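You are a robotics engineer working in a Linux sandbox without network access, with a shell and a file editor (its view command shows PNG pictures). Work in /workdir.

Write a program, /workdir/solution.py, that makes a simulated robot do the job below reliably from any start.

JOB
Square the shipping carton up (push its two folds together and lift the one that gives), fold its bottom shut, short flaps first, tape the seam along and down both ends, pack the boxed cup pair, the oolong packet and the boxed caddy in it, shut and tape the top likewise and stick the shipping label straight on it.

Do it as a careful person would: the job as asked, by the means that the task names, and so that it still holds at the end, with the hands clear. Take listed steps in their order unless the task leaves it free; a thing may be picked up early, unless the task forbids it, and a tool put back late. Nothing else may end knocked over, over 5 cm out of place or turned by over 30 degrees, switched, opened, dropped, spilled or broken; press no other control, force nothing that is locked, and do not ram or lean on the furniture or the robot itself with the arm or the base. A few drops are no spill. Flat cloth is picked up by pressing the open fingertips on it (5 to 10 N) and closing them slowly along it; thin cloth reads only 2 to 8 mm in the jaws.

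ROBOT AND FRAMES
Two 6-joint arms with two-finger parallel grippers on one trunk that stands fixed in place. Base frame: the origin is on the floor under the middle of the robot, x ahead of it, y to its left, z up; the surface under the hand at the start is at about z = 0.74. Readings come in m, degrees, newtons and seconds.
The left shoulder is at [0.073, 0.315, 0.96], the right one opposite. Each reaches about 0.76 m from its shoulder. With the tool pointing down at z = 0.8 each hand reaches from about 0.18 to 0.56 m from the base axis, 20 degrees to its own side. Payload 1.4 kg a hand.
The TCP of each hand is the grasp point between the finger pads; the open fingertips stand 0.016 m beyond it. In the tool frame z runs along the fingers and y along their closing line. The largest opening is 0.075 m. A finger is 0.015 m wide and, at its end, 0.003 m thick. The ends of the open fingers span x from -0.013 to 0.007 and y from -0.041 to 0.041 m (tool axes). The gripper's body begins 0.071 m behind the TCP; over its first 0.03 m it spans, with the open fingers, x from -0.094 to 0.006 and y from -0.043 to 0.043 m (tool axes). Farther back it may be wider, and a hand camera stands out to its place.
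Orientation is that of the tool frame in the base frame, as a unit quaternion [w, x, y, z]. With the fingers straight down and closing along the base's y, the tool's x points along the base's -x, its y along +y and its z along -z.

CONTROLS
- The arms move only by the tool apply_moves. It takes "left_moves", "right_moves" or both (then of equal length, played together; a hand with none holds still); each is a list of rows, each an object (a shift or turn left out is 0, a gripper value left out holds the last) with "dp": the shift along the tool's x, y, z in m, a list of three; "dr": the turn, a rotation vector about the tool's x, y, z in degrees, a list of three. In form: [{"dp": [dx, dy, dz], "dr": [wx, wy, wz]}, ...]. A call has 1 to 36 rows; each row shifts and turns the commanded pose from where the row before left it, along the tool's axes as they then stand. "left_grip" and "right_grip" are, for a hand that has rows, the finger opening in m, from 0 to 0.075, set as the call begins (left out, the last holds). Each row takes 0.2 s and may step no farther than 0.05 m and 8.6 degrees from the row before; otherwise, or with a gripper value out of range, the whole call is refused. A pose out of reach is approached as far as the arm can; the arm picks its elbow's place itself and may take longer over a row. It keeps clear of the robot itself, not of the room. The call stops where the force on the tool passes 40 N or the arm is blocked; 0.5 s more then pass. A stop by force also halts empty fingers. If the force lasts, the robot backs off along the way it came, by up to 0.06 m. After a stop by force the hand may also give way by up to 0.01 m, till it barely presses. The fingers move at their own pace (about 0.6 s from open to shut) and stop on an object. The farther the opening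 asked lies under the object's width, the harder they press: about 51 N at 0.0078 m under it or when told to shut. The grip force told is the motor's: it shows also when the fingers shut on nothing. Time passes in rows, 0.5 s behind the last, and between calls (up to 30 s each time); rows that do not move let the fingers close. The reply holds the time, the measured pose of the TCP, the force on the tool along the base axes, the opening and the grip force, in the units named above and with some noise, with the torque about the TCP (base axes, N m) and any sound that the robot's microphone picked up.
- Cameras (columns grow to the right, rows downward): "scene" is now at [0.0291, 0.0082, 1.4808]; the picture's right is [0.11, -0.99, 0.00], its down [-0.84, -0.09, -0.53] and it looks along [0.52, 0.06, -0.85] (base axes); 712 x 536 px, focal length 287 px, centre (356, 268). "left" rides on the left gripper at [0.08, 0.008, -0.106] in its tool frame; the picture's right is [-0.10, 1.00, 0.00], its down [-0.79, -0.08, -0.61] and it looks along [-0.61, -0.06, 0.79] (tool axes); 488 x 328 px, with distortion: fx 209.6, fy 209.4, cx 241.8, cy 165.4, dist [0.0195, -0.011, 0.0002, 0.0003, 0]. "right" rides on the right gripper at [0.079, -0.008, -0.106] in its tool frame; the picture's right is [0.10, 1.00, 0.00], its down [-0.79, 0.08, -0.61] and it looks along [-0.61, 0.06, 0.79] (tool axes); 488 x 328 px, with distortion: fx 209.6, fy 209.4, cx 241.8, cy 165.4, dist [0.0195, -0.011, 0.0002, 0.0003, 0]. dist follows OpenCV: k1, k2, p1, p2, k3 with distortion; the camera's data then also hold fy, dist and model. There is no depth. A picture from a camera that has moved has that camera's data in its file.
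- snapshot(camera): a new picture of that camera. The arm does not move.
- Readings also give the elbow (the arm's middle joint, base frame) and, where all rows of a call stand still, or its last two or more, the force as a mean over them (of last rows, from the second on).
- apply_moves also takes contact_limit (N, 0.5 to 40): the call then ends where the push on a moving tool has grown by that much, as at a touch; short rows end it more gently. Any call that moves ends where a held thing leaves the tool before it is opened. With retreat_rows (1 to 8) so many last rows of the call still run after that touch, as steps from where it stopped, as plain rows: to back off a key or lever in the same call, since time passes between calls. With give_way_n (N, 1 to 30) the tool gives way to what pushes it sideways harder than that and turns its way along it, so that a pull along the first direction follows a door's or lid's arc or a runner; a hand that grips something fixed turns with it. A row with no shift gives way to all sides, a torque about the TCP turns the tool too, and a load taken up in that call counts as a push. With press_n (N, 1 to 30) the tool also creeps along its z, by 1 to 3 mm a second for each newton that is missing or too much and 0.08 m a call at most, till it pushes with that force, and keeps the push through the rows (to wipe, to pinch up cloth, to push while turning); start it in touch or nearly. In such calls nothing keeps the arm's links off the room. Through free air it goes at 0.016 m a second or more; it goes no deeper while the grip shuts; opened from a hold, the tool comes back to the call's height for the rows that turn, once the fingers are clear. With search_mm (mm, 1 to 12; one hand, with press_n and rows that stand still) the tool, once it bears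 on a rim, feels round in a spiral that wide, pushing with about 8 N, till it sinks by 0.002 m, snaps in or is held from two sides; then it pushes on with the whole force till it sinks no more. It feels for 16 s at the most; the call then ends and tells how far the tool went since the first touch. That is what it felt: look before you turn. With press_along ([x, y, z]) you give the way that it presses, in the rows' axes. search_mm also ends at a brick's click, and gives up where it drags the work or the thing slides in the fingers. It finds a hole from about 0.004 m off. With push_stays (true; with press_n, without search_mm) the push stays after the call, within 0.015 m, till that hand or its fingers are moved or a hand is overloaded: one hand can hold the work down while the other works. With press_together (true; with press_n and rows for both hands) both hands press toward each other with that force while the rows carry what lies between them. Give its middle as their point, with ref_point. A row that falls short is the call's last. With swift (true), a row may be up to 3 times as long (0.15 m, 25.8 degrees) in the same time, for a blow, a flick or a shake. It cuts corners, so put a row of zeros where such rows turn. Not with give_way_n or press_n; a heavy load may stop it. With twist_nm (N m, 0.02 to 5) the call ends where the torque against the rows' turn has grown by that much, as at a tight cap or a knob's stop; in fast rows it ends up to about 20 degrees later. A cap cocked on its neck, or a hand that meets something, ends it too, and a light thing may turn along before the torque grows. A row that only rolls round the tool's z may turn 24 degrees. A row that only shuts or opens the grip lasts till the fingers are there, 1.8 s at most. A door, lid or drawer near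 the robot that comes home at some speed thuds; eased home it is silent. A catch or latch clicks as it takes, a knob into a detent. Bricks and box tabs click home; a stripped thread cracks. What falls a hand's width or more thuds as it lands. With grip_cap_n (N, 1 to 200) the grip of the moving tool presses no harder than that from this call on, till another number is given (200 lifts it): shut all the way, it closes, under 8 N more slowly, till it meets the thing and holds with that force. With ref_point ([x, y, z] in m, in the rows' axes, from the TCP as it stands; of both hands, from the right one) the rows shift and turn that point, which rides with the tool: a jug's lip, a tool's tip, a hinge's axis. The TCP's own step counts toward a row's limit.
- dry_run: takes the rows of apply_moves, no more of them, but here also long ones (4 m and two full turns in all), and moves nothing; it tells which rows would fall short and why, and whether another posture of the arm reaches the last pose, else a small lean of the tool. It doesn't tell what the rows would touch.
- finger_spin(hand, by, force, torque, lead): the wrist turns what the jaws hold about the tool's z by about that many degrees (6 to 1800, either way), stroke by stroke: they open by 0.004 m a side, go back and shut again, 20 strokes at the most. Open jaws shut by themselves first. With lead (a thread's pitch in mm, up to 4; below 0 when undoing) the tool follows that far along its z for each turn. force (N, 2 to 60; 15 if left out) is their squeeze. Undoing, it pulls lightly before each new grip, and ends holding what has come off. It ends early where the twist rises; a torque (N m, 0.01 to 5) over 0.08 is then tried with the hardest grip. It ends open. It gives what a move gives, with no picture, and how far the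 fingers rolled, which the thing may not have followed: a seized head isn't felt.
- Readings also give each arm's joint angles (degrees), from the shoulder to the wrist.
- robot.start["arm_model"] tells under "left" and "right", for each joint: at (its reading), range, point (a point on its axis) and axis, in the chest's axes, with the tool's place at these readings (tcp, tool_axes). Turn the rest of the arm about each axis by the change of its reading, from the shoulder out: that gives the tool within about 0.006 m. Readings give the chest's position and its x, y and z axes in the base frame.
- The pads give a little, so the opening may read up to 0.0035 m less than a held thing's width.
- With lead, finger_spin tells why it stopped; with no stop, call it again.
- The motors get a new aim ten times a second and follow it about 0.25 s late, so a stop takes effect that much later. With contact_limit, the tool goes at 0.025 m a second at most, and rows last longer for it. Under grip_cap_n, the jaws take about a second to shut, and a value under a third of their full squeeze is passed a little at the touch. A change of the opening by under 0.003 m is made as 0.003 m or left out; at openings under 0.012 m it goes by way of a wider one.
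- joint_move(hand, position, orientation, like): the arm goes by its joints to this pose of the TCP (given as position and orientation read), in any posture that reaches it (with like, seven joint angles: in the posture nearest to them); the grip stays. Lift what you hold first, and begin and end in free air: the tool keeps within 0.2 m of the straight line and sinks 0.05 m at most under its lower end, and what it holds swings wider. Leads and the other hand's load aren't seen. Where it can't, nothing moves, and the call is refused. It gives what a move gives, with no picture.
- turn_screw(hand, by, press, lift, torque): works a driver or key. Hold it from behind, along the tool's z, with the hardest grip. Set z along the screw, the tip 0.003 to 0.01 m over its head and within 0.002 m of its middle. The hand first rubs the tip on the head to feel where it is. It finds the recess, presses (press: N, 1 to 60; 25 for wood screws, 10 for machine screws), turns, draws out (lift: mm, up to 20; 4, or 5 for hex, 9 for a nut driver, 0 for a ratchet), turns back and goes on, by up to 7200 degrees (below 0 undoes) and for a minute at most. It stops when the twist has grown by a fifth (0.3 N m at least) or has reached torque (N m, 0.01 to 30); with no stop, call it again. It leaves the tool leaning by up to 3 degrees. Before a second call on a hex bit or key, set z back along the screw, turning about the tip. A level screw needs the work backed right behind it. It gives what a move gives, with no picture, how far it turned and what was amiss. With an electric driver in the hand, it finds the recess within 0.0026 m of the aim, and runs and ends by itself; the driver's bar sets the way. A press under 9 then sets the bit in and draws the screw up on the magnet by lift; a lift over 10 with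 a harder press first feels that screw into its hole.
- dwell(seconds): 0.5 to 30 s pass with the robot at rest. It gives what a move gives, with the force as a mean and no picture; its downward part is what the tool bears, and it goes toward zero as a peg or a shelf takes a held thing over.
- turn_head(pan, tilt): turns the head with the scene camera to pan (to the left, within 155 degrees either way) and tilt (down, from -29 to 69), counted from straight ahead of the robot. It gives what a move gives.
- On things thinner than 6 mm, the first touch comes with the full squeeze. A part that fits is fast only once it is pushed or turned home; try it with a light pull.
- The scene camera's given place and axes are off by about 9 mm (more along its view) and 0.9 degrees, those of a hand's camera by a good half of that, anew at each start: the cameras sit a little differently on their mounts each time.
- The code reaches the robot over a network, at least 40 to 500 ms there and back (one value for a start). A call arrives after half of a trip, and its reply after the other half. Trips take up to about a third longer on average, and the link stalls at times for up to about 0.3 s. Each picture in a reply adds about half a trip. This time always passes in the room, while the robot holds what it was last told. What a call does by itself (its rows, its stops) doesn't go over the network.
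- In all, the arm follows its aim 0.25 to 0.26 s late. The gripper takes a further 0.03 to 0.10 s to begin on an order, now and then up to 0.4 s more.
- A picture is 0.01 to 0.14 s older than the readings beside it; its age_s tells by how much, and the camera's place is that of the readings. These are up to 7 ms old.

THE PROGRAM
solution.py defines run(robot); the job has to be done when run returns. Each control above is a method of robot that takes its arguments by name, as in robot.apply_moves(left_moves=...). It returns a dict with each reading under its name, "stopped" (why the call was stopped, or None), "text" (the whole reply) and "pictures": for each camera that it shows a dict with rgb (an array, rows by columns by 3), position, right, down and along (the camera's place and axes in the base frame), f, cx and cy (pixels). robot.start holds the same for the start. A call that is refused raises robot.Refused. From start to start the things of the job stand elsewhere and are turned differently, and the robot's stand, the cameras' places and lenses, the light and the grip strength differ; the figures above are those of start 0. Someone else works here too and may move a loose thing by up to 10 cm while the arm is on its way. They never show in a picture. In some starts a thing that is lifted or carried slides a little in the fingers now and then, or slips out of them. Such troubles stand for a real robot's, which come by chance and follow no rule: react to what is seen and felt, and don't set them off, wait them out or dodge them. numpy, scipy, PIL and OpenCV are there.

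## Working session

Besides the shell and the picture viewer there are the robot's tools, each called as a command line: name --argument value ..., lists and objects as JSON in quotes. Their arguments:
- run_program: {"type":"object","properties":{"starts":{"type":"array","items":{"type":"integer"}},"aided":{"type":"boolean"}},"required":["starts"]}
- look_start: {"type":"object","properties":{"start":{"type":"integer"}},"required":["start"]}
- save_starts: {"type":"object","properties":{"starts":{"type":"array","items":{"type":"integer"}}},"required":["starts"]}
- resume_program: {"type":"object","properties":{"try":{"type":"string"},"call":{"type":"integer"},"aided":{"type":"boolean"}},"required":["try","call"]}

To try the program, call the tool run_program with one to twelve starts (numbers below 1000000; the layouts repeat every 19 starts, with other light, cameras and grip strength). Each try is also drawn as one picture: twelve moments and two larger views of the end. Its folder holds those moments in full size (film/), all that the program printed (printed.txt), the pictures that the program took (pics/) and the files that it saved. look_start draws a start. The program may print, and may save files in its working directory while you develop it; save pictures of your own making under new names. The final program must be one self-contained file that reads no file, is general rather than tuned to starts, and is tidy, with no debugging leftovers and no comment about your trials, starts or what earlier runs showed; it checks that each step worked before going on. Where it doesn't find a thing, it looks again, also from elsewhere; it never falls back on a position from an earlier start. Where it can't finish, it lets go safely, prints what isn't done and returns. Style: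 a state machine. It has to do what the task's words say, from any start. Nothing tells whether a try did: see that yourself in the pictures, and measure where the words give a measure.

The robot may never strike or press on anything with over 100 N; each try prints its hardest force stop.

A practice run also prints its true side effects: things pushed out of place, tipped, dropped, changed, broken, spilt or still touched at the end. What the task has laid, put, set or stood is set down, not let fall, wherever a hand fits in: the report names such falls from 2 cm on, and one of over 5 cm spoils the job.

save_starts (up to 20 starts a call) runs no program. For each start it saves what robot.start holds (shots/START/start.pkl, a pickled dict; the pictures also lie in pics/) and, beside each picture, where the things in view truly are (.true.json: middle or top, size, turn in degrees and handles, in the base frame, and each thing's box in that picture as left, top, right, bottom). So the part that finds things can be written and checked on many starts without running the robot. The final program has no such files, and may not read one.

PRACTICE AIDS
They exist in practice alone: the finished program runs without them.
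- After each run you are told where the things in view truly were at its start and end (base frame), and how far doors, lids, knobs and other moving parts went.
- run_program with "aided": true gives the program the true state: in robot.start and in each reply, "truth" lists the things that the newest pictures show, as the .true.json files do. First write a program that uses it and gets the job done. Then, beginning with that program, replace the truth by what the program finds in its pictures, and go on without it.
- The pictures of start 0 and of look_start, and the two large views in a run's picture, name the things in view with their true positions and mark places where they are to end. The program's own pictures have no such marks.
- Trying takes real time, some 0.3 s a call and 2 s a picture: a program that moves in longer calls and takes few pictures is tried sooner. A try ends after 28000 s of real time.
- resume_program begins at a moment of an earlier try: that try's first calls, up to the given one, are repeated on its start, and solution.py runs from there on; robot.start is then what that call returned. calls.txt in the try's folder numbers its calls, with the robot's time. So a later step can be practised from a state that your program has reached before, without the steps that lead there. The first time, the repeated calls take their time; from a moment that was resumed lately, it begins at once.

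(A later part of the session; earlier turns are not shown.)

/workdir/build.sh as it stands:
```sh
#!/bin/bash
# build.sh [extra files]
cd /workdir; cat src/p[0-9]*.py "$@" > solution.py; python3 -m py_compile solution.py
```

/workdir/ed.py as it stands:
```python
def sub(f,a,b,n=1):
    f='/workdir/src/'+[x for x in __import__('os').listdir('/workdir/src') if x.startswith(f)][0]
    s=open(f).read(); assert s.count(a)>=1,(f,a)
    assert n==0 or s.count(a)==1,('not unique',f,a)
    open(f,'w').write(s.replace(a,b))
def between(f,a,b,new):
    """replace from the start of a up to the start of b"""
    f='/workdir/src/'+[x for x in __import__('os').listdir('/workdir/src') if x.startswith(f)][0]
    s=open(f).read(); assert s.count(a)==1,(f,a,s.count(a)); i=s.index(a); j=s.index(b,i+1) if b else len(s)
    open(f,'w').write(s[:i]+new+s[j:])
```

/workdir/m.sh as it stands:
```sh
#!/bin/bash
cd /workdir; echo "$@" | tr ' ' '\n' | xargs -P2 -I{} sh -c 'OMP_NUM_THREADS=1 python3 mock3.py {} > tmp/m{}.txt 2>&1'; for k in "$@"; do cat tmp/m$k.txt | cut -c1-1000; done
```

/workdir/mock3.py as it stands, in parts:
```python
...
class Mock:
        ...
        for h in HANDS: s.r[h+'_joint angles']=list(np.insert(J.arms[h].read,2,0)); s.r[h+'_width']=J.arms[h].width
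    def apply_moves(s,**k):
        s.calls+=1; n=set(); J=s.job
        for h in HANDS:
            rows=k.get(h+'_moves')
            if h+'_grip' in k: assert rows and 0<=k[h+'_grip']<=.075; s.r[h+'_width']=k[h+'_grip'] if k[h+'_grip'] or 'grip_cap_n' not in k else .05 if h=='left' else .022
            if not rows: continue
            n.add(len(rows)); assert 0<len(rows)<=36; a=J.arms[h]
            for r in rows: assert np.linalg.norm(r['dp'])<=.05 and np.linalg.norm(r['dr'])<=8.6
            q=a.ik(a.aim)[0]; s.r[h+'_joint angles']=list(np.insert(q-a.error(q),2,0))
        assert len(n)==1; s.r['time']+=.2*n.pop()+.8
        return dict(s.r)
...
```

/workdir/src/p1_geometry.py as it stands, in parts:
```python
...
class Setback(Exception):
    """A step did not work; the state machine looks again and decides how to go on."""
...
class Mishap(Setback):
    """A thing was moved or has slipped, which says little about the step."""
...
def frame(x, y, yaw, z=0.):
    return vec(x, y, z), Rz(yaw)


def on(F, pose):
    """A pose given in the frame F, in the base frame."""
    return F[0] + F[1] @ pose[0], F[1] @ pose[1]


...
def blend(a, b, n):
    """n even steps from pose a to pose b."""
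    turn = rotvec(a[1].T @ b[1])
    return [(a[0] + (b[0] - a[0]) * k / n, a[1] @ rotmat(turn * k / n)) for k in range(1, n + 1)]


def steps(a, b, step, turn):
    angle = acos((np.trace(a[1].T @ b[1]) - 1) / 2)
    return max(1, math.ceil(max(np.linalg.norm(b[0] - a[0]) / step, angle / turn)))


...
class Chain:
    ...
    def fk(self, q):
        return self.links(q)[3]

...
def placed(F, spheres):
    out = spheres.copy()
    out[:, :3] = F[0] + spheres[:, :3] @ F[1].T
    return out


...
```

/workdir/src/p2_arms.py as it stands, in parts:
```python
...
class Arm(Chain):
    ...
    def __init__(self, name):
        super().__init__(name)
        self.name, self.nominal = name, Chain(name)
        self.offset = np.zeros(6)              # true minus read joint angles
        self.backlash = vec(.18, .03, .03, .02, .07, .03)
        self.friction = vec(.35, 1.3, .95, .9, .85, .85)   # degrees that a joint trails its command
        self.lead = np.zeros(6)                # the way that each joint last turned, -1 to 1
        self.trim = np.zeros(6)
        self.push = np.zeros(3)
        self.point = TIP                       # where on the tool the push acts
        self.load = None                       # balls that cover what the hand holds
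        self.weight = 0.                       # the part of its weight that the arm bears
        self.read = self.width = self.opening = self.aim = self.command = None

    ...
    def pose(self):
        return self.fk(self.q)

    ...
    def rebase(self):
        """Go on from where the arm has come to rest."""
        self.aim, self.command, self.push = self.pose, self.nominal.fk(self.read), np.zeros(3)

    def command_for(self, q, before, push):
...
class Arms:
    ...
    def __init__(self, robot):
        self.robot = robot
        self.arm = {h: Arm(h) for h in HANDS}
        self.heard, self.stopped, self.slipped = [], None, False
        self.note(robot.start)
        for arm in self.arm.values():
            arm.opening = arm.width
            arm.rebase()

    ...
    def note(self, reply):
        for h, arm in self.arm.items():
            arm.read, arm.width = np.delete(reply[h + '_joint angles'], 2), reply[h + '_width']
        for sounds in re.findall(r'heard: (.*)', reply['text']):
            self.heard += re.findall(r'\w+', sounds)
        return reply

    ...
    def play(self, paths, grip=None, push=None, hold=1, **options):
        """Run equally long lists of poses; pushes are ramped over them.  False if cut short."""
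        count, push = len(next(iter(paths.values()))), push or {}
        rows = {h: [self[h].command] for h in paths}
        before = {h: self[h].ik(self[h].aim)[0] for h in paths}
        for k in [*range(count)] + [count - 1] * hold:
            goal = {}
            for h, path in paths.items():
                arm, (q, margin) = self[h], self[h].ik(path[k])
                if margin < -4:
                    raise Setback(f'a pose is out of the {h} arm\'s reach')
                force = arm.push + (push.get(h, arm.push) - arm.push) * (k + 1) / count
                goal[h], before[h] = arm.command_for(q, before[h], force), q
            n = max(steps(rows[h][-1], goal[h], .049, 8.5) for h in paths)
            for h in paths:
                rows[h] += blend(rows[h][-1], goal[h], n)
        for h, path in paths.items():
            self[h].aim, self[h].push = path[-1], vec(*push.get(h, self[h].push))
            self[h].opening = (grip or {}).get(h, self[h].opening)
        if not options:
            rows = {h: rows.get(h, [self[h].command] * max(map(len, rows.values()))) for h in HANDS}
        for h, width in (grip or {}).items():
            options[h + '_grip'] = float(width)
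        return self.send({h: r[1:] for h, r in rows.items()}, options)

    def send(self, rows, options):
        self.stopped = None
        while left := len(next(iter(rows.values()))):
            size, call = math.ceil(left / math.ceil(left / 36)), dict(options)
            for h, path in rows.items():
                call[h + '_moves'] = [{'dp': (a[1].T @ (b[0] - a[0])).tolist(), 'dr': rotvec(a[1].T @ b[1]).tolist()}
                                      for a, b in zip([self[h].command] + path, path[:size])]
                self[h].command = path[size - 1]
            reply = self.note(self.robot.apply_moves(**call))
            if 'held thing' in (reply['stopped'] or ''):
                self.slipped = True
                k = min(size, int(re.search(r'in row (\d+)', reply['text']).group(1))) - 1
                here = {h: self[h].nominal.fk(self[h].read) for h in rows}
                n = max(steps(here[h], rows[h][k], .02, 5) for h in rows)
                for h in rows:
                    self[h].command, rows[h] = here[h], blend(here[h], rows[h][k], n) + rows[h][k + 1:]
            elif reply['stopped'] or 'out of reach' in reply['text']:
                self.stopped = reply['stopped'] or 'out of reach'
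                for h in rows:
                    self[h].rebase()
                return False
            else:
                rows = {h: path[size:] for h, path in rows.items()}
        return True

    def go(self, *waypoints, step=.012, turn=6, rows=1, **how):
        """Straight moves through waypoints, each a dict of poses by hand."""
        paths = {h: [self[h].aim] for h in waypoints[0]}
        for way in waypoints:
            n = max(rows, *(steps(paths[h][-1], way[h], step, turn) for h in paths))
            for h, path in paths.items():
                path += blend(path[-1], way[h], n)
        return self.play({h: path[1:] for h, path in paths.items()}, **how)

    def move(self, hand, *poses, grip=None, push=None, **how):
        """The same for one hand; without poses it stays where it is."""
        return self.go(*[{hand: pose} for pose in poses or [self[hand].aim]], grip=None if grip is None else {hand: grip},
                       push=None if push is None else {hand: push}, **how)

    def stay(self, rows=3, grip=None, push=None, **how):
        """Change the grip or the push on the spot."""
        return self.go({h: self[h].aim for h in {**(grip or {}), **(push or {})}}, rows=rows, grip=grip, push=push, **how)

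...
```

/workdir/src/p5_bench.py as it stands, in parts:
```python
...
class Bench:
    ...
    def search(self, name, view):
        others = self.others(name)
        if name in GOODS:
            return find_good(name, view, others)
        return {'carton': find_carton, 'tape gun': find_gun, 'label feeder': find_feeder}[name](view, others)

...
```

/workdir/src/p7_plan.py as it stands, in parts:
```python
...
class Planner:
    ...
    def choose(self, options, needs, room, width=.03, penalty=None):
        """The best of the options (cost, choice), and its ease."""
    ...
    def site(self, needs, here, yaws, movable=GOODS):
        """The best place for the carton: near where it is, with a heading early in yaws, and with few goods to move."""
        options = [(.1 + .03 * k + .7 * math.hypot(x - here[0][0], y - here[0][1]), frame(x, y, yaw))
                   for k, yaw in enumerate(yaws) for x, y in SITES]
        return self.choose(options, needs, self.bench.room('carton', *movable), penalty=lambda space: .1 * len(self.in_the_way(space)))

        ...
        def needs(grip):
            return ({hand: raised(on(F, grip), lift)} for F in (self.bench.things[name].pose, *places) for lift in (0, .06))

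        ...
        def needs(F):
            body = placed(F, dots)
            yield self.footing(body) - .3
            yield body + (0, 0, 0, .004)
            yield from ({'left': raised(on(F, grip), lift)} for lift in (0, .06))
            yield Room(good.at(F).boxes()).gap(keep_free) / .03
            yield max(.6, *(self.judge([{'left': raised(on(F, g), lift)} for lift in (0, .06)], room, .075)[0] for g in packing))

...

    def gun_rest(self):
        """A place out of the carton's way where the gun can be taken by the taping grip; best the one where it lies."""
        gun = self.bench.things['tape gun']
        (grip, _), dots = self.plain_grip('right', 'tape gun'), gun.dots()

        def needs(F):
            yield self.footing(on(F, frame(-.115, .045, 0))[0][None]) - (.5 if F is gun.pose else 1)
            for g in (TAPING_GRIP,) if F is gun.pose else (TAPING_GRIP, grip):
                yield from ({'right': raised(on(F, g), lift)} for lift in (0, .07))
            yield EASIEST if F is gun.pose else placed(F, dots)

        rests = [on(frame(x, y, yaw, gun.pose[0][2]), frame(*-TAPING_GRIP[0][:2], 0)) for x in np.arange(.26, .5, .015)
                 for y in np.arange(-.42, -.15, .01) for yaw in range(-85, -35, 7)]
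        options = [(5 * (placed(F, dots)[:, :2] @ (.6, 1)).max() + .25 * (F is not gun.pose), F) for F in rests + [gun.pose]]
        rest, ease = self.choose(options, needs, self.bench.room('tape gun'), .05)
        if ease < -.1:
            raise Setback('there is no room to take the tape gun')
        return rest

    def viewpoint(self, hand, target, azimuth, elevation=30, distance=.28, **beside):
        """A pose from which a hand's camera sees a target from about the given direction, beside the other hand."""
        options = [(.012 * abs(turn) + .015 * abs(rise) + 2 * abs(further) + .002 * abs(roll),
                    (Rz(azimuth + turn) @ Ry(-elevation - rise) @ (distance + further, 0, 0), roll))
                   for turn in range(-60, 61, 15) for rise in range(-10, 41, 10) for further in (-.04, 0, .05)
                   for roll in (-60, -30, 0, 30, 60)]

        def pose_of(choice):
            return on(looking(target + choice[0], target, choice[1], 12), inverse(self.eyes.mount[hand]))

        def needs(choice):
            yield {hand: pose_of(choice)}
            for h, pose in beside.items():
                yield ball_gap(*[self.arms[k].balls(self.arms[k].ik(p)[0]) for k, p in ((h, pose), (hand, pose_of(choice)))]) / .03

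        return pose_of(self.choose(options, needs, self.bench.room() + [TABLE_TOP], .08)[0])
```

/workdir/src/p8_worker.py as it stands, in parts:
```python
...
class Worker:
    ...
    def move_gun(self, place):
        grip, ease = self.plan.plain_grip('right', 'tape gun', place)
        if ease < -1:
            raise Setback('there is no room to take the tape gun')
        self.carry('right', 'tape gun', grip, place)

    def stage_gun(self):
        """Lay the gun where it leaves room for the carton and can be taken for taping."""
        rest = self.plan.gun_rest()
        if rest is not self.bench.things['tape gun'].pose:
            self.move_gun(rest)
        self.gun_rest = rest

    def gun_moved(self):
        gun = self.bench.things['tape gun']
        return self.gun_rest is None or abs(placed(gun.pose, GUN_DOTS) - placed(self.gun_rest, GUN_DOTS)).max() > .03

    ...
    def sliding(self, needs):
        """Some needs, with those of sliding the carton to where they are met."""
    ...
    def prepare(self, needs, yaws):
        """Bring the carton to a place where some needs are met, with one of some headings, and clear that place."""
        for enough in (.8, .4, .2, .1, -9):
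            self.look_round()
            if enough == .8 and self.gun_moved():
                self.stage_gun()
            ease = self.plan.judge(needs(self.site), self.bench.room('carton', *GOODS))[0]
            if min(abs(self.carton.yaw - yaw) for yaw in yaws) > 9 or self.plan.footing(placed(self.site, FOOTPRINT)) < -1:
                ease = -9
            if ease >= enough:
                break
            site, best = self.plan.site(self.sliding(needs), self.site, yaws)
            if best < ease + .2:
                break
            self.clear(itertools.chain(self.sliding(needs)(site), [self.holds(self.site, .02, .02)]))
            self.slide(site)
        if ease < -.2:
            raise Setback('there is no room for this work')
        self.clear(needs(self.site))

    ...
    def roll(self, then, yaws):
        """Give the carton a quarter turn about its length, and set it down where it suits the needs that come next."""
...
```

run_program --starts '[0]' --aided true

```text
start 0: the program ran to its end; ended at 71 s after 23 calls; force stops 0; side effects: none; picture: runs/077_start0/film.png
truly, at the start (base frame, m): shipping carton middle [0.422, 0.078, 0.742], turned -93.0 degrees; boxed cup pair middle [0.329, 0.247, 0.759], turned 157.0 degrees; shipping carton inside top [0.38, 0.08, 0.813], turned -93.0 degrees; oolong packet middle [0.51, 0.299, 0.757], turned -54.0 degrees; boxed caddy middle [0.57, 0.409, 0.76], turned 164.0 degrees; shipping carton back bottom flap middle [0.331, -0.058, 0.751], turned to 0.0 degrees (shut 90.0, open 0.0); infuser basket middle [0.335, 0.6, 0.758], turned 90.0 degrees; crank handle middle [0.335, 0.679, 0.77], turned 90.0 degrees; millstone lid middle [0.345, 0.51, 0.752], turned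 90.0 degrees; shipping carton back wall middle [0.415, -0.062, 0.751], turned to 178.0 degrees (shut 90.0, open 0.0); parts holder middle [0.335, 0.725, 0.757], turned -90.0 degrees; shipping carton front bottom flap middle [0.338, 0.082, 0.742], turned to 0.0 degrees (shut 90.0, open 0.0); shipping carton left bottom flap middle [0.343, 0.112, 0.748], turned to 0.0 degrees (shut 90.0, open 0.0); millstone bowl middle [0.475, 0.524, 0.771], turned -30.0 degrees; shipping carton left wall middle [0.423, 0.108, 0.748], turned to 2.0 degrees (shut 90.0, open 0.0); shipping carton back top flap middle [0.499, -0.066, 0.751], turned to 0.0 degrees (shut 90.0, open 0.0)
truly, at the end (base frame, m): shipping carton middle [0.422, 0.078, 0.742], turned -93.0 degrees; boxed cup pair middle [0.329, 0.247, 0.759], turned 157.0 degrees; shipping carton inside top [0.38, 0.08, 0.813], turned -93.0 degrees; oolong packet middle [0.51, 0.299, 0.757], turned -54.0 degrees; boxed caddy middle [0.57, 0.409, 0.76], turned 164.0 degrees; shipping label middle [0.629, -0.316, 0.815], turned -88.0 degrees; red tape gun middle [0.425, -0.274, 0.769], turned 2.0 degrees; tasting cup middle [0.4, -0.5, 0.754], turned 90.0 degrees; little teapot middle [0.489, -0.544, 0.765], turned -82.0 degrees; infuser basket middle [0.335, 0.6, 0.758], turned 90.0 degrees; tasting cup middle [0.32, -0.5, 0.754], turned 90.0 degrees; crank handle middle [0.335, 0.679, 0.77], turned 90.0 degrees; tasting cup middle [0.4, -0.58, 0.754], turned 90.0 degrees; label feeder middle [0.662, -0.314, 0.777], turned -88.0 degrees; millstone lid middle [0.345, 0.51, 0.752], turned 90.0 degrees; parts holder middle [0.335, 0.725, 0.757], turned -90.0 degrees
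truly, parts that move: shipping carton back bottom flap turns from 90 (shut) to 0 (open) degrees: 0 at the start, 0 to 0 on the way, 0 at the end; shipping carton back wall turns from 90 (shut) to 0 (open) degrees: 178 at the start, 178 to 178 on the way, 178 at the end; shipping carton front bottom flap turns from 90 (shut) to 0 (open) degrees: 0 at the start, 0 to 0 on the way, 0 at the end; shipping carton left bottom flap turns from 90 (shut) to 0 (open) degrees: 0 at the start, 0 to 0 on the way, 0 at the end; shipping carton left wall turns from 90 (shut) to 0 (open) degrees: 2 at the start, 2 to 2 on the way, 2 at the end; shipping carton back top flap turns from 90 (shut) to 0 (open) degrees: 0 at the start, 0 to 0 on the way, 0 at the end
start offset [ 0.17 -0.07 -0.25 -0.05 -0.09  0.22] friction [0.38 1.13 0.93 1.02 0.87 0.78] [0.53 1.48 0.94 1.14 0.78 0.83]
['time: 24.3'] 0.9000000000000021 [0.2 0.5 0.2 1.2 1.7 1.6]
after 6 offset [-0.   -0.37 -0.13  0.03 -0.19 -0.05] friction [0.38 1.18 1.03 0.82 1.02 0.83] [0.58 1.23 1.09 1.09 0.93 0.73]
['time: 39.1'] 0.8999999999999986 [-0.2 -1.2 -0.7 -1.7 -2.1 -1.6]
after -6 offset [ 0.02 -0.14 -0.3  -0.02 -0.19  0.12] friction [0.43 1.23 0.98 0.77 0.97 0.68] [0.38 1.33 1.09 0.84 0.78 0.73]
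['time: 57.0'] 0.8999999999999986 [0.3 0.8 0.1 0.6 0.5 0.2]
after 0.5 offset [ 0.05 -0.12 -0.08 -0.22 -0.14  0.12] friction [0.38 1.43 0.83 0.87 0.92 0.78] [0.38 1.28 0.89 1.04 0.83 0.73]
```

```bash
cd /workdir && for r in 071_start0 071_start3 071_start9 071_start12 071_start13 071_start5 071_start6; do echo == $r; grep -E " hold |>>|SETBACK|MISS|found" runs/$r/log.txt | grep -v "heard: rip" | grep -v "heard: snap" | sed 's/  */ /g; s/; the commanded pose is now the measured one//; s/ t[0-9]* / /' | awk '!/ hold / || !/\[-?[0-3] -?[0-3] -?[0-3]\] \[-?[0-2] -?[0-2] -?[0-2]\]/' | cut -c1-190; done
```

```text
== 071_start0
92 >> put:1670/carry stopped in row 9 (left hand): the held thing left the tool
94 SETBACK square the boxed cup pair is not in the hand
102 MISS look_round:1614/stage_gun m0.00 n37 moved [0 0 0] boxed cup pair at [288 449 759] 90 | err [-8 116 0] yaw 33 tilt 0
103 found boxed cup pair at [294 332 759] 147 | err [-1 -1 0] yaw 0 tilt 0
369 hold put:1671/tape_seam m0.93 n116 w22 [-6 1 -1] [-0 -2 -1] tape gun at [443 -401 805] -44 | err [-2 1 4] [-2 0 -1] yaw 0 tilt 0
477 hold take:1665/carry m0.81 n69 w54 [11 -1 -12] [0 1 -0] boxed cup pair at [292 438 781] 89 | err [2 -12 -13] yaw -1 tilt 1
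557 hold take:1665/pack_good m0.99 n71 w49 [4 0 -3] [-1 -2 0] oolong packet at [305 350 784] -86 | err [-1 2 -4] yaw 0 tilt 0
561 hold pack_good:2244/pack m0.90 n58 w49 [3 -0 1] [0 -4 -0] oolong packet at [404 193 941] 69 | err [-3 -4 -2] yaw -0 tilt 3
584 >> pack_good:2243/pack heard: thud
584 >> pack_good:2243/pack stopped in row 19 (left hand): the held thing left the tool
586 SETBACK pack the boxed caddy is not in the hand
613 MISS look_round:1614/carry m0.00 n24 moved [0 0 0] boxed caddy at [361 98 760] -111 | err [-242 -259 0] yaw 14 tilt 0
614 found boxed caddy at [603 357 760] 52 | err [1 0 0] yaw -2 tilt 0
617 MISS approach:1621/take m0.00 n49 moved [0 0 0] boxed caddy at [603 357 760] 52 | err [1 0 0] yaw -2 tilt 0
617 SETBACK pack the boxed caddy is not where it was
697 hold pack_good:2244/pack m1.00 n71 w54 [-3 0 5] [0 -0 -0] boxed caddy at [346 77 947] -11 | err [-2 -3 4] yaw -0 tilt 1
852 hold put:1671/tape_seam m0.88 n94 w22 [-11 2 -6] [-1 -4 -1] tape gun at [449 -406 803] -45 | err [-0 -0 5] [-1 -1 -7] yaw 1 tilt 4
== 071_start3
67 hold take:1665/carry m0.95 n56 w22 [4 1 5] [-2 -2 -1] tape gun at [519 -212 801] -3 | err [-1 1 4] [-1 1 6] yaw -1 tilt 0
97 MISS look_round:1614/prepare m0.10 n77 moved [0 0 0] tape gun at [458 -295 769] -36 | err [15 57 0] [24 93 0] yaw -22 tilt 0
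98 found tape gun at [486 -309 769] -13 | err [0 0 0] [1 -0 0] yaw 1 tilt 0
101 MISS approach:1621/take m0.25 n102 moved [0 0 0] boxed cup pair at [269 434 759] 64 | err [-64 3 0] yaw -4 tilt 0
101 SETBACK square the boxed cup pair is not where it was
109 MISS look_round:1614/stage_gun m0.00 n32 moved [0 0 0] boxed cup pair at [269 434 759] 64 | err [-64 3 0] yaw -4 tilt 0
110 found boxed cup pair at [332 430 759] 68 | err [-0 -1 0] yaw -0 tilt 0
138 hold take:1665/carry m0.97 n71 w22 [2 -3 5] [-2 -1 -1] tape gun at [486 -312 790] -15 | err [-2 -0 2] [-1 -0 5] yaw -1 tilt 0
141 hold put:1671/carry m0.93 n56 w22 [-0 0 4] [-1 -0 -0] tape gun at [457 -293 803] -36 | err [-2 0 7] [-2 1 9] yaw -1 tilt 2
168 MISS look_round:1614/prepare m0.10 n77 moved [0 0 0] tape gun at [458 -293 769] -35 | err [13 52 0] [20 73 0] yaw -13 tilt 0
169 found tape gun at [473 -319 769] -21 | err [0 1 0] [-0 -0 0] yaw 1 tilt 0
178 >> take:1664/carry stopped in row 4 (left hand): the held thing left the tool
180 SETBACK square the boxed cup pair is not in the hand
216 hold take:1665/carry m0.96 n56 w22 [1 1 6] [-2 -1 -1] tape gun at [476 -322 803] -23 | err [-3 1 5] [-2 2 7] yaw -1 tilt 1
219 hold put:1671/carry m0.97 n39 w22 [4 0 1] [-1 -1 -0] tape gun at [459 -296 797] -36 | err [0 0 4] [-0 1 9] yaw -0 tilt 2
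245 MISS look_round:1614/prepare m0.08 n76 moved [0 0 0] tape gun at [456 -294 769] -36 | err [16 44 0] [23 64 0] yaw -12 tilt 0
246 found tape gun at [467 -316 769] -23 | err [-0 1 0] [0 0 0] yaw 1 tilt 0
293 >> meet_folds:1951/pop_open stopped in row 6 (right hand): the force on the tool passed its limit at 44 N (the readings are from after the stop)
295 >> meet_folds:1952/pop_open stopped in row 17 (right hand): the arm was blocked (hand on something outside)
296 >> meet_folds:1951/pop_open stopped in row 10 (right hand): the force on the tool passed its limit at 46 N (the readings are from after the stop)
298 >> meet_folds:1952/pop_open stopped in row 5 (right hand): the arm was blocked (hand on something outside)
299 >> meet_folds:1951/pop_open stopped in row 10 (right hand): the force on the tool passed its limit at 44 N (the readings are from after the stop)
301 >> meet_folds:1952/pop_open stopped in row 9 (right hand): the arm was blocked (hand on something outside)
303 >> meet_folds:1958/pop_open stopped in row 13 (right hand): the arm was blocked (hand on something outside)
304 >> meet_folds:1959/pop_open stopped in row 10 (right hand): the arm was blocked (hand on something outside)
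304 SETBACK square the fingertips have missed the folds
338 hold take:1665/carry m0.93 n56 w22 [9 1 8] [-1 -3 -1] tape gun at [469 -317 793] -25 | err [-2 1 4] [-2 3 8] yaw -0 tilt 2
368 MISS look_round:1614/prepare m0.06 n77 moved [0 0 0] tape gun at [454 -292 769] -36 | err [18 55 0] [24 75 0] yaw -13 tilt 0
369 found tape gun at [463 -323 769] -22 | err [1 1 0] [-0 -0 0] yaw 1 tilt 0
472 >> meet_folds:1951/pop_open stopped in row 3 (right hand): the force on the tool passed its limit at 46 N (the readings are from after the stop)
474 >> meet_folds:1952/pop_open stopped in row 12 (right hand): the force on the tool passed its limit at 40 N (the readings are from after the stop)
476 >> meet_folds:1958/pop_open the right forearm leant on something, up to 9 N
476 >> meet_folds:1958/pop_open stopped in row 21 (right hand): the arm was blocked (forearm on something outside)
477 >> meet_folds:1959/pop_open the right forearm leant on something, up to 14 N
477 >> meet_folds:1959/pop_open stopped in row 12 (right hand): the arm was blocked (forearm on something outside)
477 SETBACK square the fingertips have missed the folds
493 >> take:1661/carry stopped in row 1 (right hand): the force on the tool passed its limit at 40 N (the readings are from after the stop)
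496 hold take:1665/carry m0.82 n65 w26 [-4 1 -7] [0 0 -3] tape gun at [486 -318 804] -23 | err [10 -3 22] [10 -4 14] yaw 1 tilt 0
506 MISS put:1679/carry m0.03 n98 moved [0 0 0] tape gun at [455 -292 769] -36 | err [10 42 0] [16 56 0] yaw -9 tilt 0
663 hold take:1665/carry m0.94 n52 w22 [2 1 7] [-1 -1 -1] tape gun at [460 -332 804] -29 | err [-2 1 5] [-2 2 7] yaw -0 tilt 0
666 hold put:1671/carry m0.97 n38 w22 [4 1 1] [-1 -1 -0] tape gun at [459 -292 799] -35 | err [0 0 5] [1 0 8] yaw -0 tilt 2
701 >> take:1658/tape_seam the right forearm leant on something, up to 7 N
702 >> take:1660/tape_seam the right forearm leant on something, up to 10 N
706 SETBACK tape_bottom there is no free way for the arm
== 071_start9
70 hold put:1671/carry m0.97 n31 w22 [2 1 -1] [-1 -5 -1] tape gun at [299 -502 782] -72 | err [-3 0 0] [-2 1 4] yaw -0 tilt 3
104 MISS approach:1621/take m0.00 n109 moved [0 0 0] oolong packet at [348 171 757] 26 | err [-70 33 0] yaw 5 tilt 0
104 SETBACK square the oolong packet is not where it was
112 MISS look_round:1614/stage_gun m0.00 n34 moved [0 0 0] oolong packet at [348 171 757] 26 | err [-70 33 0] yaw 5 tilt 0
113 found oolong packet at [418 138 757] 21 | err [1 1 0] yaw -0 tilt 0
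293 hold take:1665/tape_seam m0.71 n125 w22 [-1 0 5] [0 0 0] tape gun at [304 -495 806] -70 | err [-3 1 6] [-2 2 5] yaw 0 tilt 1
307 hold tape_seam:2153/tape_bottom m0.61 n155 w22 [-7 0 -4] [1 9 -0] tape gun at [515 -206 853] -132 | err [-13 -13 -4] [-4 -5 -1] yaw 9 tilt 106
341 >> put:1670/tape_seam the right forearm leant on something, up to 5 N
344 >> put:1673/tape_seam the right forearm leant on something, up to 9 N
345 >> put:1674/tape_seam the right forearm leant on something, up to 14 N
346 >> put:1675/tape_seam the right forearm leant on something, up to 19 N
358 SETBACK tape_bottom tape is missing on the seam and the left end and the right end
380 hold take:1665/tape_seam m0.72 n123 w22 [-1 2 5] [1 1 0] tape gun at [326 -502 803] -67 | err [-3 2 5] [-3 1 5] yaw 0 tilt 0
496 hold take:1665/carry m0.98 n83 w54 [3 4 -1] [-1 -0 1] boxed cup pair at [537 204 783] 62 | err [1 -2 2] yaw 0 tilt 0
517 hold take:1665/carry m0.99 n73 w52 [-1 -4 -27] [1 3 0] boxed caddy at [492 280 763] 167 | err [1 -1 3] yaw -2 tilt 0
518 >> put:1670/carry stopped in row 1 (left hand): the held thing left the tool
521 SETBACK pack the boxed caddy is not in the hand
529 MISS look_round:1614/prepare m0.00 n30 moved [0 0 0] boxed caddy at [362 224 760] -0 | err [-130 -56 0] yaw 11 tilt 0
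530 found boxed caddy at [492 282 760] 170 | err [1 1 0] yaw 1 tilt 0
541 hold take:1665/carry m1.00 n60 w54 [2 -4 -2] [1 1 -0] boxed caddy at [490 280 784] 168 | err [0 -0 0] yaw -1 tilt 1
545 hold put:1671/carry m1.00 n75 w54 [0 -0 -7] [0 2 0] boxed caddy at [541 177 785] 0 | err [1 -1 -2] yaw -1 tilt 4
586 hold take:1665/pack_good m1.00 n59 w54 [2 -6 -1] [2 -1 -2] boxed cup pair at [321 329 789] 87 | err [0 -1 0] yaw 1 tilt 0
707 >> fold_flaps:2058/fold_top stopped in row 4 (right hand): the held thing left the tool
758 >> slide:1745/prepare stopped in row 4 (left hand): the arm was blocked (hand on something outside)
774 hold take:1665/tape_seam m0.95 n110 w22 [-1 2 -9] [1 3 -0] tape gun at [330 -512 795] -67 | err [-2 0 9] [-1 1 1] yaw 0 tilt 6
775 >> tape_seam:2147/tape_top stopped in row 25 (right hand): the arm was blocked
775 SETBACK tape_top the arm was stopped on its way: stopped in row 25 (right hand): the arm was blocked
782 hold put:1671/back_off m1.00 n101 w22 [1 0 -5] [0 -1 0] tape gun at [338 -511 798] -67 | err [-2 1 6] [-1 2 -5] yaw -0 tilt 5
828 hold take:1665/tape_seam m0.63 n129 w22 [14 6 1] [2 8 4] tape gun at [334 -487 775] -65 | err [7 6 -7] [2 1 5] yaw 5 tilt 1
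842 hold tape_seam:2153/tape_top m0.91 n173 w22 [-2 -6 5] [0 -9 -4] tape gun at [479 -282 805] -138 | err [-2 -1 2] [-1 -0 3] yaw -4 tilt 83
875 hold put:1671/tape_seam m0.76 n127 w22 [1 -0 5] [-1 5 -0] tape gun at [336 -512 792] -68 | err [-2 2 5] [-2 2 10] yaw -0 tilt 2
919 SETBACK label the label has stayed on the feeder
== 071_start12
79 SETBACK square there is no room to set the boxed cup pair down
90 SETBACK square there is no room to take the boxed cup pair
101 SETBACK square there is no room to take the boxed cup pair
112 SETBACK square there is no room to set the boxed cup pair down
== 071_start13
66 SETBACK square there is no free way for the arm
95 SETBACK square there is no free way for the arm
124 SETBACK square there is no free way for the arm
153 SETBACK square there is no free way for the arm
== 071_start5
102 SETBACK square there is no room to set the oolong packet down
124 hold take:1665/carry m0.93 n57 w49 [7 0 -2] [0 -4 -0] oolong packet at [574 308 777] 71 | err [1 -5 -4] yaw -0 tilt 1
128 hold put:1671/carry m0.99 n76 w49 [-5 -0 2] [0 2 0] oolong packet at [542 393 783] -60 | err [-0 1 -1] yaw 0 tilt 4
290 >> tape_seam:2147/tape_bottom stopped in row 26 (right hand): the arm was blocked
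290 SETBACK tape_bottom the arm was stopped on its way: stopped in row 26 (right hand): the arm was blocked
370 hold put:1671/tape_seam m0.69 n125 w22 [0 1 4] [0 2 -1] tape gun at [488 -382 796] -41 | err [-1 1 3] [-2 1 7] yaw 1 tilt 5
529 hold pack_good:2244/pack m1.00 n66 w50 [2 -0 0] [0 -3 -0] oolong packet at [412 226 941] 80 | err [-1 -1 -1] yaw 0 tilt 1
613 SETBACK fold_top the short flaps have jammed
629 SETBACK fold_top the short flaps have jammed
== 071_start6
67 hold take:1665/carry m0.96 n69 w22 [3 -1 0] [0 -3 -1] tape gun at [526 -453 795] 1 | err [1 -2 -1] [1 -0 3] yaw -2 tilt 2
193 hold take:1665/carry m1.00 n64 w54 [1 -4 1] [1 -1 -0] boxed caddy at [267 326 793] -0 | err [0 1 -0] yaw -1 tilt 1
220 MISS roll:1819/fold_bottom m0.43 n417 moved [0 0 0] carton at [360 -5 860] 0 [82 1 -1 -0 1 1 1 0 0] | err [31 8 1] yaw -35.8 true [65 -0 -0 0 1 1 -0 0 0] tilt 90
242 MISS look_round:1614/prepare m0.22 n134 moved [0 0 0] carton at [330 -5 860] -0 [65 -0 3 0 0 0 0 -3 1] | err [-28 73 1] true [? ? ? ? ? ? ? ? ?] tilt 90
243 found carton at [348 -11 860] 59 [59 1 -2 -3 0 3 -0 -2 2] | err [-8 2 1] true [? ? ? ? ? ? ? ? ?] tilt 90
244 >> approach:1619/slide the right forearm leant on something, up to 6 N
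248 >> approach:1623/slide the right forearm leant on something, up to 5 N
249 >> approach:1624/slide the right forearm leant on something, up to 9 N
250 >> slide:1739/prepare the right forearm leant on something, up to 11 N
251 >> slide:1740/prepare the right forearm leant on something, up to 17 N
252 >> slide:1743/prepare the right forearm leant on something, up to 11 N
265 MISS approach:1621/fold_flaps m0.39 n352 moved [0 0 0] carton at [335 -8 860] -0 [72 -2 -1 2 2 1 2 -0 -1] | err [43 11 1] yaw -67.3 true [68 -0 1 0 1 1 -0 0 -0] tilt 90
265 SETBACK fold_bottom the carton is not where it was
277 MISS approach:1621/fold_flaps m0.37 n350 moved [0 0 0] carton at [334 -8 860] -1 [73 -3 -1 2 2 1 3 1 -1] | err [42 12 1] yaw -68.0 true [68 -0 1 0 1 1 -0 0 -0] tilt 90
277 SETBACK fold_bottom the carton is not where it was
289 MISS approach:1621/fold_flaps m0.34 n330 moved [0 0 0] carton at [334 -7 860] -1 [73 -3 -1 2 1 1 4 1 -2] | err [42 12 1] yaw -68.4 true [68 -0 1 0 1 1 -0 0 -0] tilt 90
289 SETBACK fold_bottom the carton is not where it was
301 MISS approach:1621/fold_flaps m0.32 n336 moved [0 0 0] carton at [334 -7 860] -2 [74 -3 -1 2 1 1 5 2 -2] | err [43 12 1] yaw -68.7 true [68 -0 1 0 1 1 -0 0 -0] tilt 90
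301 SETBACK fold_bottom the carton is not where it was
313 MISS approach:1621/fold_flaps m0.33 n335 moved [0 0 0] carton at [335 -7 860] -2 [74 -3 -1 2 1 1 5 3 -2] | err [43 12 1] yaw -68.9 true [68 -0 1 0 1 1 -0 0 -0] tilt 90
313 SETBACK fold_bottom the carton is not where it was
325 MISS approach:1621/fold_flaps m0.33 n338 moved [0 0 0] carton at [335 -7 860] -2 [74 -3 -1 2 1 1 5 4 -2] | err [43 12 1] yaw -68.9 true [68 -0 1 0 1 1 -0 0 -0] tilt 90
325 SETBACK fold_bottom the carton is not where it was
337 MISS approach:1621/fold_flaps m0.33 n342 moved [0 0 0] carton at [335 -7 860] -2 [74 -3 -1 2 1 1 5 4 -2] | err [43 12 1] yaw -69.0 true [68 -0 1 0 1 1 -0 0 -0] tilt 90
337 SETBACK fold_bottom the carton is not where it was
349 MISS approach:1621/fold_flaps m0.34 n333 moved [0 0 0] carton at [335 -7 860] -2 [74 -3 -1 2 1 1 5 5 -2] | err [43 12 1] yaw -69.0 true [68 -0 1 0 1 1 -0 0 -0] tilt 90
349 SETBACK fold_bottom the carton is not where it was
361 MISS approach:1621/fold_flaps m0.33 n336 moved [0 0 0] carton at [335 -7 860] -2 [74 -3 -2 2 1 1 5 6 -2] | err [43 12 1] yaw -69.1 true [68 -0 1 0 1 1 -0 0 -0] tilt 90
361 SETBACK fold_bottom the carton is not where it was
373 MISS approach:1621/fold_flaps m0.34 n337 moved [0 0 0] carton at [335 -7 860] -2 [74 -3 -2 2 1 1 5 6 -2] | err [43 12 1] yaw -69.1 true [68 -0 1 0 1 1 -0 0 -0] tilt 90
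373 SETBACK fold_bottom the carton is not where it was
385 MISS approach:1621/fold_flaps m0.33 n340 moved [0 0 0] carton at [335 -7 860] -2 [74 -3 -1 2 1 1 5 7 -2] | err [43 12 1] yaw -69.0 true [68 -0 1 0 1 1 -0 0 -0] tilt 90
385 SETBACK fold_bottom the carton is not where it was
```

```bash
cd /workdir && cat ed.py && cat > tmp/e.py <<'EOF'
from ed import *
# ---- command sync and slips
sub('p2', """        self.read = self.width""", """        self.adrift = False                    # whether a stop has left the command known only roughly
        self.read = self.width""")
sub('p2', """        self.aim, self.command, self.push = self.pose, self.nominal.fk(self.read), np.zeros(3)
""", """        self.aim, self.command, self.push, self.trim = self.pose, self.nominal.fk(self.read), np.zeros(3), np.zeros(6)
""")
sub('p2', "        self.heard, self.stopped, self.slipped = [], None, False\n", "        self.heard, self.stopped = [], None\n")
between('p2', "            if 'held thing' in (reply['stopped'] or ''):", "            else:\n                rows = {h: path[size:]", """            self.stopped = reply['stopped'] or ('out of reach' if 'out of reach' in reply['text'] else None)
            if self.stopped:
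                for h in rows:
                    self[h].adrift = True
                emptied = re.search(r'in row (\\d+) \\((\\w+) hand\\): the held thing', reply['text'])
                if emptied and self[emptied[2]].load is None:
                    rows = self.rest_of(rows, min(size, int(emptied[1])) - 1)
                    continue
                for h in rows:
                    self[h].rebase()
                if emptied:
                    self[emptied[2]].load = None
                    raise Mishap(f'what the {emptied[2]} hand held has slipped out')
                return False
""")
sub('p2', "            else:\n                rows = {h: path[size:] for h, path in rows.items()}\n        return True\n", """            rows = {h: path[size:] for h, path in rows.items()}
        return True

    def rest_of(self, rows, k):
        \"\"\"The rows from the kth on, begun from where the arms have stopped.\"\"\"
        for h in rows:
            self[h].command = self[h].nominal.fk(self[h].read)
        n = max(steps(self[h].command, path[k], .02, 5) for h, path in rows.items())
        return {h: blend(self[h].command, path[k], n) + path[k + 1:] for h, path in rows.items()}

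    def anchor(self, hand):
        \"\"\"Make the command known again, by a move by joints to where the arm stands.\"\"\"
        arm = self[hand]
        place, R = arm.nominal.fk(arm.read)
        with contextlib.suppress(self.robot.Refused):
            reply = self.note(self.robot.joint_move(hand=hand, position=place.tolist(), like=np.insert(arm.read, 2, 0).tolist(),
                                                    orientation=np.roll(Rotation.from_matrix(R).as_quat(), 1).tolist()))
            arm.rebase()
            arm.command, arm.adrift = (place, R), bool(reply['stopped'])
""")
sub('p2', """        for h, width in (grip or {}).items():
            self[h].opening = width
        q = {""", """        for h in goals:
            self[h].opening = (grip or {}).get(h, self[h].opening)
            if self[h].adrift:
                self.anchor(h)
        q = {""")

# ---- gun rests
between('p7', "    def gun_rest(self):", "        gun = self.bench.things['tape gun']\n        (grip, _)", '''    def gun_rests(self):
        """Places out of the carton's way where the gun can be taken by the taping grip, best first, each with its ease."""
''')
between('p7', "        rests = [on(frame(x, y, yaw, gun.pose[0][2])", "    def viewpoint", '''        def cost(F):
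            return 5 * (placed(F, dots)[:, :2] @ (.6, 1)).max() + .25 * (F is not gun.pose)

        groups = [[on(frame(x, y, yaw, gun.pose[0][2]), frame(*-TAPING_GRIP[0][:2], 0)) for x in np.arange(.26, .5, .015)
                   for y in np.arange(-.42, -.15, .01)] for yaw in range(-85, -35, 7)]
        room = self.bench.room('tape gun')
        rests = [self.choose([(cost(F), F) for F in group], needs, room, .05) for group in groups + [[gun.pose]]]
        return sorted([(F, ease) for F, ease in rests if ease > -.1], key=lambda rest: cost(rest[0]) - rest[1])

''')
between('p8', "    def stage_gun(self):", "    def gun_moved", '''    def stage_gun(self, needs, yaws):
        """Lay the gun where it can be taken for taping, and where it leaves room for some needs."""
        things, best = self.bench.things, (-9, None)
        gun = things['tape gun']
        for rest, ease in self.plan.gun_rests():
            things['tape gun'] = gun.at(rest)
            ease = min(ease + .3, self.plan.site(self.sliding(needs), self.site, yaws)[1]) + .15 * (rest is gun.pose)
            things['tape gun'] = gun
            if ease > best[0] + .05:
                best = ease, rest
            if ease >= .6:
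                break
        if best[1] is None:
            raise Setback('there is no room to take the tape gun')
        if best[1] is not gun.pose:
            self.move_gun(best[1])
        self.gun_rest = best[1]

''')
sub('p8', "                self.stage_gun()\n", "                self.stage_gun(needs, yaws)\n")
EOF
PYTHONPATH=. python3 tmp/e.py && ./build.sh && sed -i "s/^    def apply_moves(s,\*\*k):/    def joint_move(s,**k): return dict(s.r)\n&/" mock3.py && time V=5 ./m.sh 12 6 3 13
```

```text
def sub(f,a,b,n=1):
    f='/workdir/src/'+[x for x in __import__('os').listdir('/workdir/src') if x.startswith(f)][0]
    s=open(f).read(); assert s.count(a)>=1,(f,a)
    assert n==0 or s.count(a)==1,('not unique',f,a)
    open(f,'w').write(s.replace(a,b))
def between(f,a,b,new):
    """replace from the start of a up to the start of b"""
    f='/workdir/src/'+[x for x in __import__('os').listdir('/workdir/src') if x.startswith(f)][0]
    s=open(f).read(); assert s.count(a)==1,(f,a,s.count(a)); i=s.index(a); j=s.index(b,i+1) if b else len(s)
    open(f,'w').write(s[:i]+new+s[j:])
Traceback (most recent call last):
  File "/workdir/mock3.py", line 93, in main
    with contextlib.redirect_stdout(io.StringIO()): J.run()
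                                                    ~~~~~^^
  File "/workdir/src/p9_job.py", line 31, in run
    self.state = getattr(self, self.state)()
                 ~~~~~~~~~~~~~~~~~~~~~~~~~^^
  File "/workdir/src/p9_job.py", line 77, in square
    self.look_round()
    ~~~~~~~~~~~~~~~^^
  File "/workdir/src/p8_worker.py", line 84, in look_round
    self.park()
    ~~~~~~~~~^^
  File "/workdir/src/p8_worker.py", line 40, in park
    self.arms.park(self.bench.room(), hands or HANDS)
    ~~~~~~~~~~~~~~^^^^^^^^^^^^^^^^^^^^^^^^^^^^^^^^^^^
  File "/workdir/src/p2_arms.py", line 274, in park
    self.travel({h: self[h].fk(REST) for h in hands}, room)
    ~~~~~~~~~~~^^^^^^^^^^^^^^^^^^^^^^^^^^^^^^^^^^^^^^^^^^^^
  File "/workdir/src/p2_arms.py", line 244, in travel
    if self[h].adrift:
       ^^^^^^^^^^^^^^
AttributeError: 'Arm' object has no attribute 'adrift'
12  | 0 calls 0s 
Traceback (most recent call last):
  File "/workdir/mock3.py", line 93, in main
    with contextlib.redirect_stdout(io.StringIO()): J.run()
                                                    ~~~~~^^
  File "/workdir/src/p9_job.py", line 31, in run
    self.state = getattr(self, self.state)()
                 ~~~~~~~~~~~~~~~~~~~~~~~~~^^
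  File "/workdir/src/p9_job.py", line 77, in square
    self.look_round()
    ~~~~~~~~~~~~~~~^^
  File "/workdir/src/p8_worker.py", line 84, in look_round
    self.park()
    ~~~~~~~~~^^
  File "/workdir/src/p8_worker.py", line 40, in park
    self.arms.park(self.bench.room(), hands or HANDS)
    ~~~~~~~~~~~~~~^^^^^^^^^^^^^^^^^^^^^^^^^^^^^^^^^^^
  File "/workdir/src/p2_arms.py", line 274, in park
    self.travel({h: self[h].fk(REST) for h in hands}, room)
    ~~~~~~~~~~~^^^^^^^^^^^^^^^^^^^^^^^^^^^^^^^^^^^^^^^^^^^^
  File "/workdir/src/p2_arms.py", line 244, in travel
    if self[h].adrift:
       ^^^^^^^^^^^^^^
AttributeError: 'Arm' object has no attribute 'adrift'
6  | 0 calls 0s 
Traceback (most recent call last):
  File "/workdir/mock3.py", line 93, in main
    with contextlib.redirect_stdout(io.StringIO()): J.run()
                                                    ~~~~~^^
  File "/workdir/src/p9_job.py", line 31, in run
    self.state = getattr(self, self.state)()
                 ~~~~~~~~~~~~~~~~~~~~~~~~~^^
  File "/workdir/src/p9_job.py", line 77, in square
    self.look_round()
    ~~~~~~~~~~~~~~~^^
  File "/workdir/src/p8_worker.py", line 84, in look_round
    self.park()
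    ~~~~~~~~~^^
  File "/workdir/src/p8_worker.py", line 40, in park
    self.arms.park(self.bench.room(), hands or HANDS)
    ~~~~~~~~~~~~~~^^^^^^^^^^^^^^^^^^^^^^^^^^^^^^^^^^^
  File "/workdir/src/p2_arms.py", line 274, in park
    self.travel({h: self[h].fk(REST) for h in hands}, room)
    ~~~~~~~~~~~^^^^^^^^^^^^^^^^^^^^^^^^^^^^^^^^^^^^^^^^^^^^
  File "/workdir/src/p2_arms.py", line 244, in travel
    if self[h].adrift:
       ^^^^^^^^^^^^^^
AttributeError: 'Arm' object has no attribute 'adrift'
3  | 0 calls 0s 
Traceback (most recent call last):
  File "/workdir/mock3.py", line 93, in main
    with contextlib.redirect_stdout(io.StringIO()): J.run()
                                                    ~~~~~^^
  File "/workdir/src/p9_job.py", line 31, in run
    self.state = getattr(self, self.state)()
                 ~~~~~~~~~~~~~~~~~~~~~~~~~^^
  File "/workdir/src/p9_job.py", line 77, in square
    self.look_round()
    ~~~~~~~~~~~~~~~^^
  File "/workdir/src/p8_worker.py", line 84, in look_round
    self.park()
    ~~~~~~~~~^^
  File "/workdir/src/p8_worker.py", line 40, in park
    self.arms.park(self.bench.room(), hands or HANDS)
    ~~~~~~~~~~~~~~^^^^^^^^^^^^^^^^^^^^^^^^^^^^^^^^^^^
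  File "/workdir/src/p2_arms.py", line 274, in park
    self.travel({h: self[h].fk(REST) for h in hands}, room)
    ~~~~~~~~~~~^^^^^^^^^^^^^^^^^^^^^^^^^^^^^^^^^^^^^^^^^^^^
  File "/workdir/src/p2_arms.py", line 244, in travel
    if self[h].adrift:
       ^^^^^^^^^^^^^^
AttributeError: 'Arm' object has no attribute 'adrift'
13  | 0 calls 0s 
real	0m1.127s
user	0m1.773s
sys	0m0.220s
```

```bash
cd /workdir && cat replay.py load.py; grep -n "def nudged" -A6 src/p3*; ls runs/071_start9/fit_* | grep gun | head -30
```

```text
exec(open('/workdir/load.py').read())
class Rep:
    def snapshot(s,camera): return {'pictures':{camera:s.pic}}
def replay(d,keep=lambda k:True):
    out,mount=pickle.load(open(d+'/cal.pkl','rb')); r=Rep(); r.start=pickle.load(open('/workdir/shots/%s/start.pkl'%d.split('start')[1],'rb'))
    A=Arms(r); E=Eyes(r,A); T={}
    def look(o):
        for h in HANDS: A[h].read=REST-A[h].error(REST); A[h].width=0; A[h].lead=np.zeros(6)
        if o['cam']!='scene': A[o['cam']].read=o['read']; A[o['cam']].lead=o['lead']
        r.pic=o['pic']; return E.look(o['cam'])
    V=[look(out[0])]; shots=[]
    for k,o in enumerate(out[1:-1]):
        if keep(k): V.append(look(o)); shots.append((o['cam'],A[o['cam']].q,o['lead']))
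    X=E.solve(V,shots)
    for o in out[:-1]:
        for t in o.get('truth') or []: T[t['name']]=t
    return A,E,X,V,T
def true_pose(n,T):
    k={'carton':'shipping carton','tape gun':'red tape gun','label feeder':'shipping label'}.get(n,n)
    if k not in T: return None
    c=T[k]; p=vec(*c['centre']); y=c['yaw']
    if n=='carton': return p+Rz(y+90)@vec(0,-.07,.004),y+90
    if n=='tape gun': return p+Rz(y)@vec(.1415,-.0505,0),y
    return p,y+90*(n=='label feeder')
def compare(B,T):
    for n,t in B.things.items():
        tp=true_pose(n,T)
        if tp: print('    %-14s'%n,np.round((t.pose[0]-tp[0])*1000,1),'%.1f'%wrap((t.yaw if n=='carton' else heading(t.pose[1][:,0]))-tp[1],90),'m%.2f n%d'%(t.match,t.seen))
def topmap(B,sc=2):
    im=np.dstack([np.where(B.inside>0,255,120)]*3).astype(np.uint8); im[B.free==0]=(0,0,160); im=cv2.resize(im,None,fx=sc,fy=sc,interpolation=0)
    for b in B.room().boxes[1:]:
        c=((corners(b)[:,:2]-MAP_CORNER)/CELL+.5)[:,::-1]*sc; cv2.polylines(im,[cv2.convexHull(c.astype(np.int32))],True,(0,150,0),1)
    return im[::-1,::-1][30*sc:-50*sc,50*sc:-60*sc].copy()
if __name__=='__main__':
    ims=[]
    for d in sys.argv[1:]:
        if not os.path.exists(d+'/solved.pkl'): pickle.dump(replay(d),open(d+'/solved.pkl','wb'))
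        A,E,X,V,T=pickle.load(open(d+'/solved.pkl','rb')); t0=time.time(); B=Bench(E,V,X); print(d,round(time.time()-t0,1),len(B.fixed),[np.round((A[h].base[0]-A[h].nominal.base[0])*1000) for h in HANDS],rotvec(A['left'].base[1])); compare(B,T)
        ims+=[topmap(B)]
    sheet(ims,3)
import glob,pickle,time,sys,os,json
for f in sorted(glob.glob('/workdir/src/p[0-9]*.py')): exec(compile(open(f).read(),f,'exec'))
np.set_printoptions(precision=3,suppress=True,linewidth=190)
def views_of(d):
    X,V,T=pickle.load(open(d+'/views.pkl','rb')); out=[]
    for v in V:
        w=View.__new__(View); w.__dict__.update(v); w.tints={}; out.append(w)
    return X,out,T
def draw(view,things,sc=2,pad=25,boxes=(),crop=True):
    im=cv2.resize(view.rgb[:,:,::-1],None,fx=sc,fy=sc,interpolation=cv2.INTER_CUBIC); P=[]
    for t in things:
        if t is None: continue
        S=t.solids(); m,n=outline(view,S,view.hidden); p=view.pixels(m@np.vstack(S)); P.append(p)
        for q in p: cv2.circle(im,tuple(int(x) for x in (q+.5)*sc),1,(255,0,255),-1)
    for b in boxes:
        c=view.pixels(corners(b))
        for i in range(8):
            for j in (1,2,4):
                if i&j==0: cv2.line(im,*[tuple(int(x) for x in (c[k]+.5)*sc) for k in(i,i|j)],(0,200,0),1)
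    if crop and P and len(np.vstack(P)):
        P=np.vstack(P); a=np.maximum(0,(P.min(0)-pad)*sc).astype(int); b=((P.max(0)+pad)*sc).astype(int); im=im[a[1]:b[1],a[0]:b[0]]
    return im
def sheet(ims,cols,out='/workdir/tmp/a.png'):
    H=max(i.shape[0] for i in ims);W=max(i.shape[1] for i in ims)
    ims=[cv2.copyMakeBorder(i,0,H-i.shape[0],0,W-i.shape[1],0) for i in ims]
    while len(ims)%cols: ims.append(ims[0]*0)
    cv2.imwrite(out,np.vstack([np.hstack(ims[i:i+cols]) for i in range(0,len(ims),cols)]))
188:def nudged(pose, x):
189-    """A pose shifted by x[:3] mm and turned by x[3:] degrees."""
190-    return on(pose, (x[:3] / 1000, rotmat(x[3:6])))
191-
192-
193-class Eyes:
194-    """Takes pictures with corrected camera poses and colours, and marks what the robot itself hides."""
runs/071_start9/fit_0056_gun.z
runs/071_start9/fit_0059_gun.z
runs/071_start9/fit_0067_gun.z
runs/071_start9/fit_0070_gun.z
runs/071_start9/fit_0077_gun.z
runs/071_start9/fit_0080_gun.z
runs/071_start9/fit_0112_gun.z
runs/071_start9/fit_0116_gun.z
runs/071_start9/fit_0154_gun.z
runs/071_start9/fit_0190_gun.z
runs/071_start9/fit_0212_gun.z
runs/071_start9/fit_0260_gun.z
runs/071_start9/fit_0263_gun.z
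runs/071_start9/fit_0282_gun.z
runs/071_start9/fit_0285_gun.z
runs/071_start9/fit_0293_gun.z
runs/071_start9/fit_0307_gun.z
runs/071_start9/fit_0343_gun.z
runs/071_start9/fit_0350_gun.z
runs/071_start9/fit_0366_gun.z
runs/071_start9/fit_0369_gun.z
runs/071_start9/fit_0372_gun.z
runs/071_start9/fit_0380_gun.z
runs/071_start9/fit_0394_gun.z
runs/071_start9/fit_0427_gun.z
runs/071_start9/fit_0434_gun.z
runs/071_start9/fit_0446_gun.z
runs/071_start9/fit_0463_gun.z
runs/071_start9/fit_0485_gun.z
runs/071_start9/fit_0529_gun.z
```

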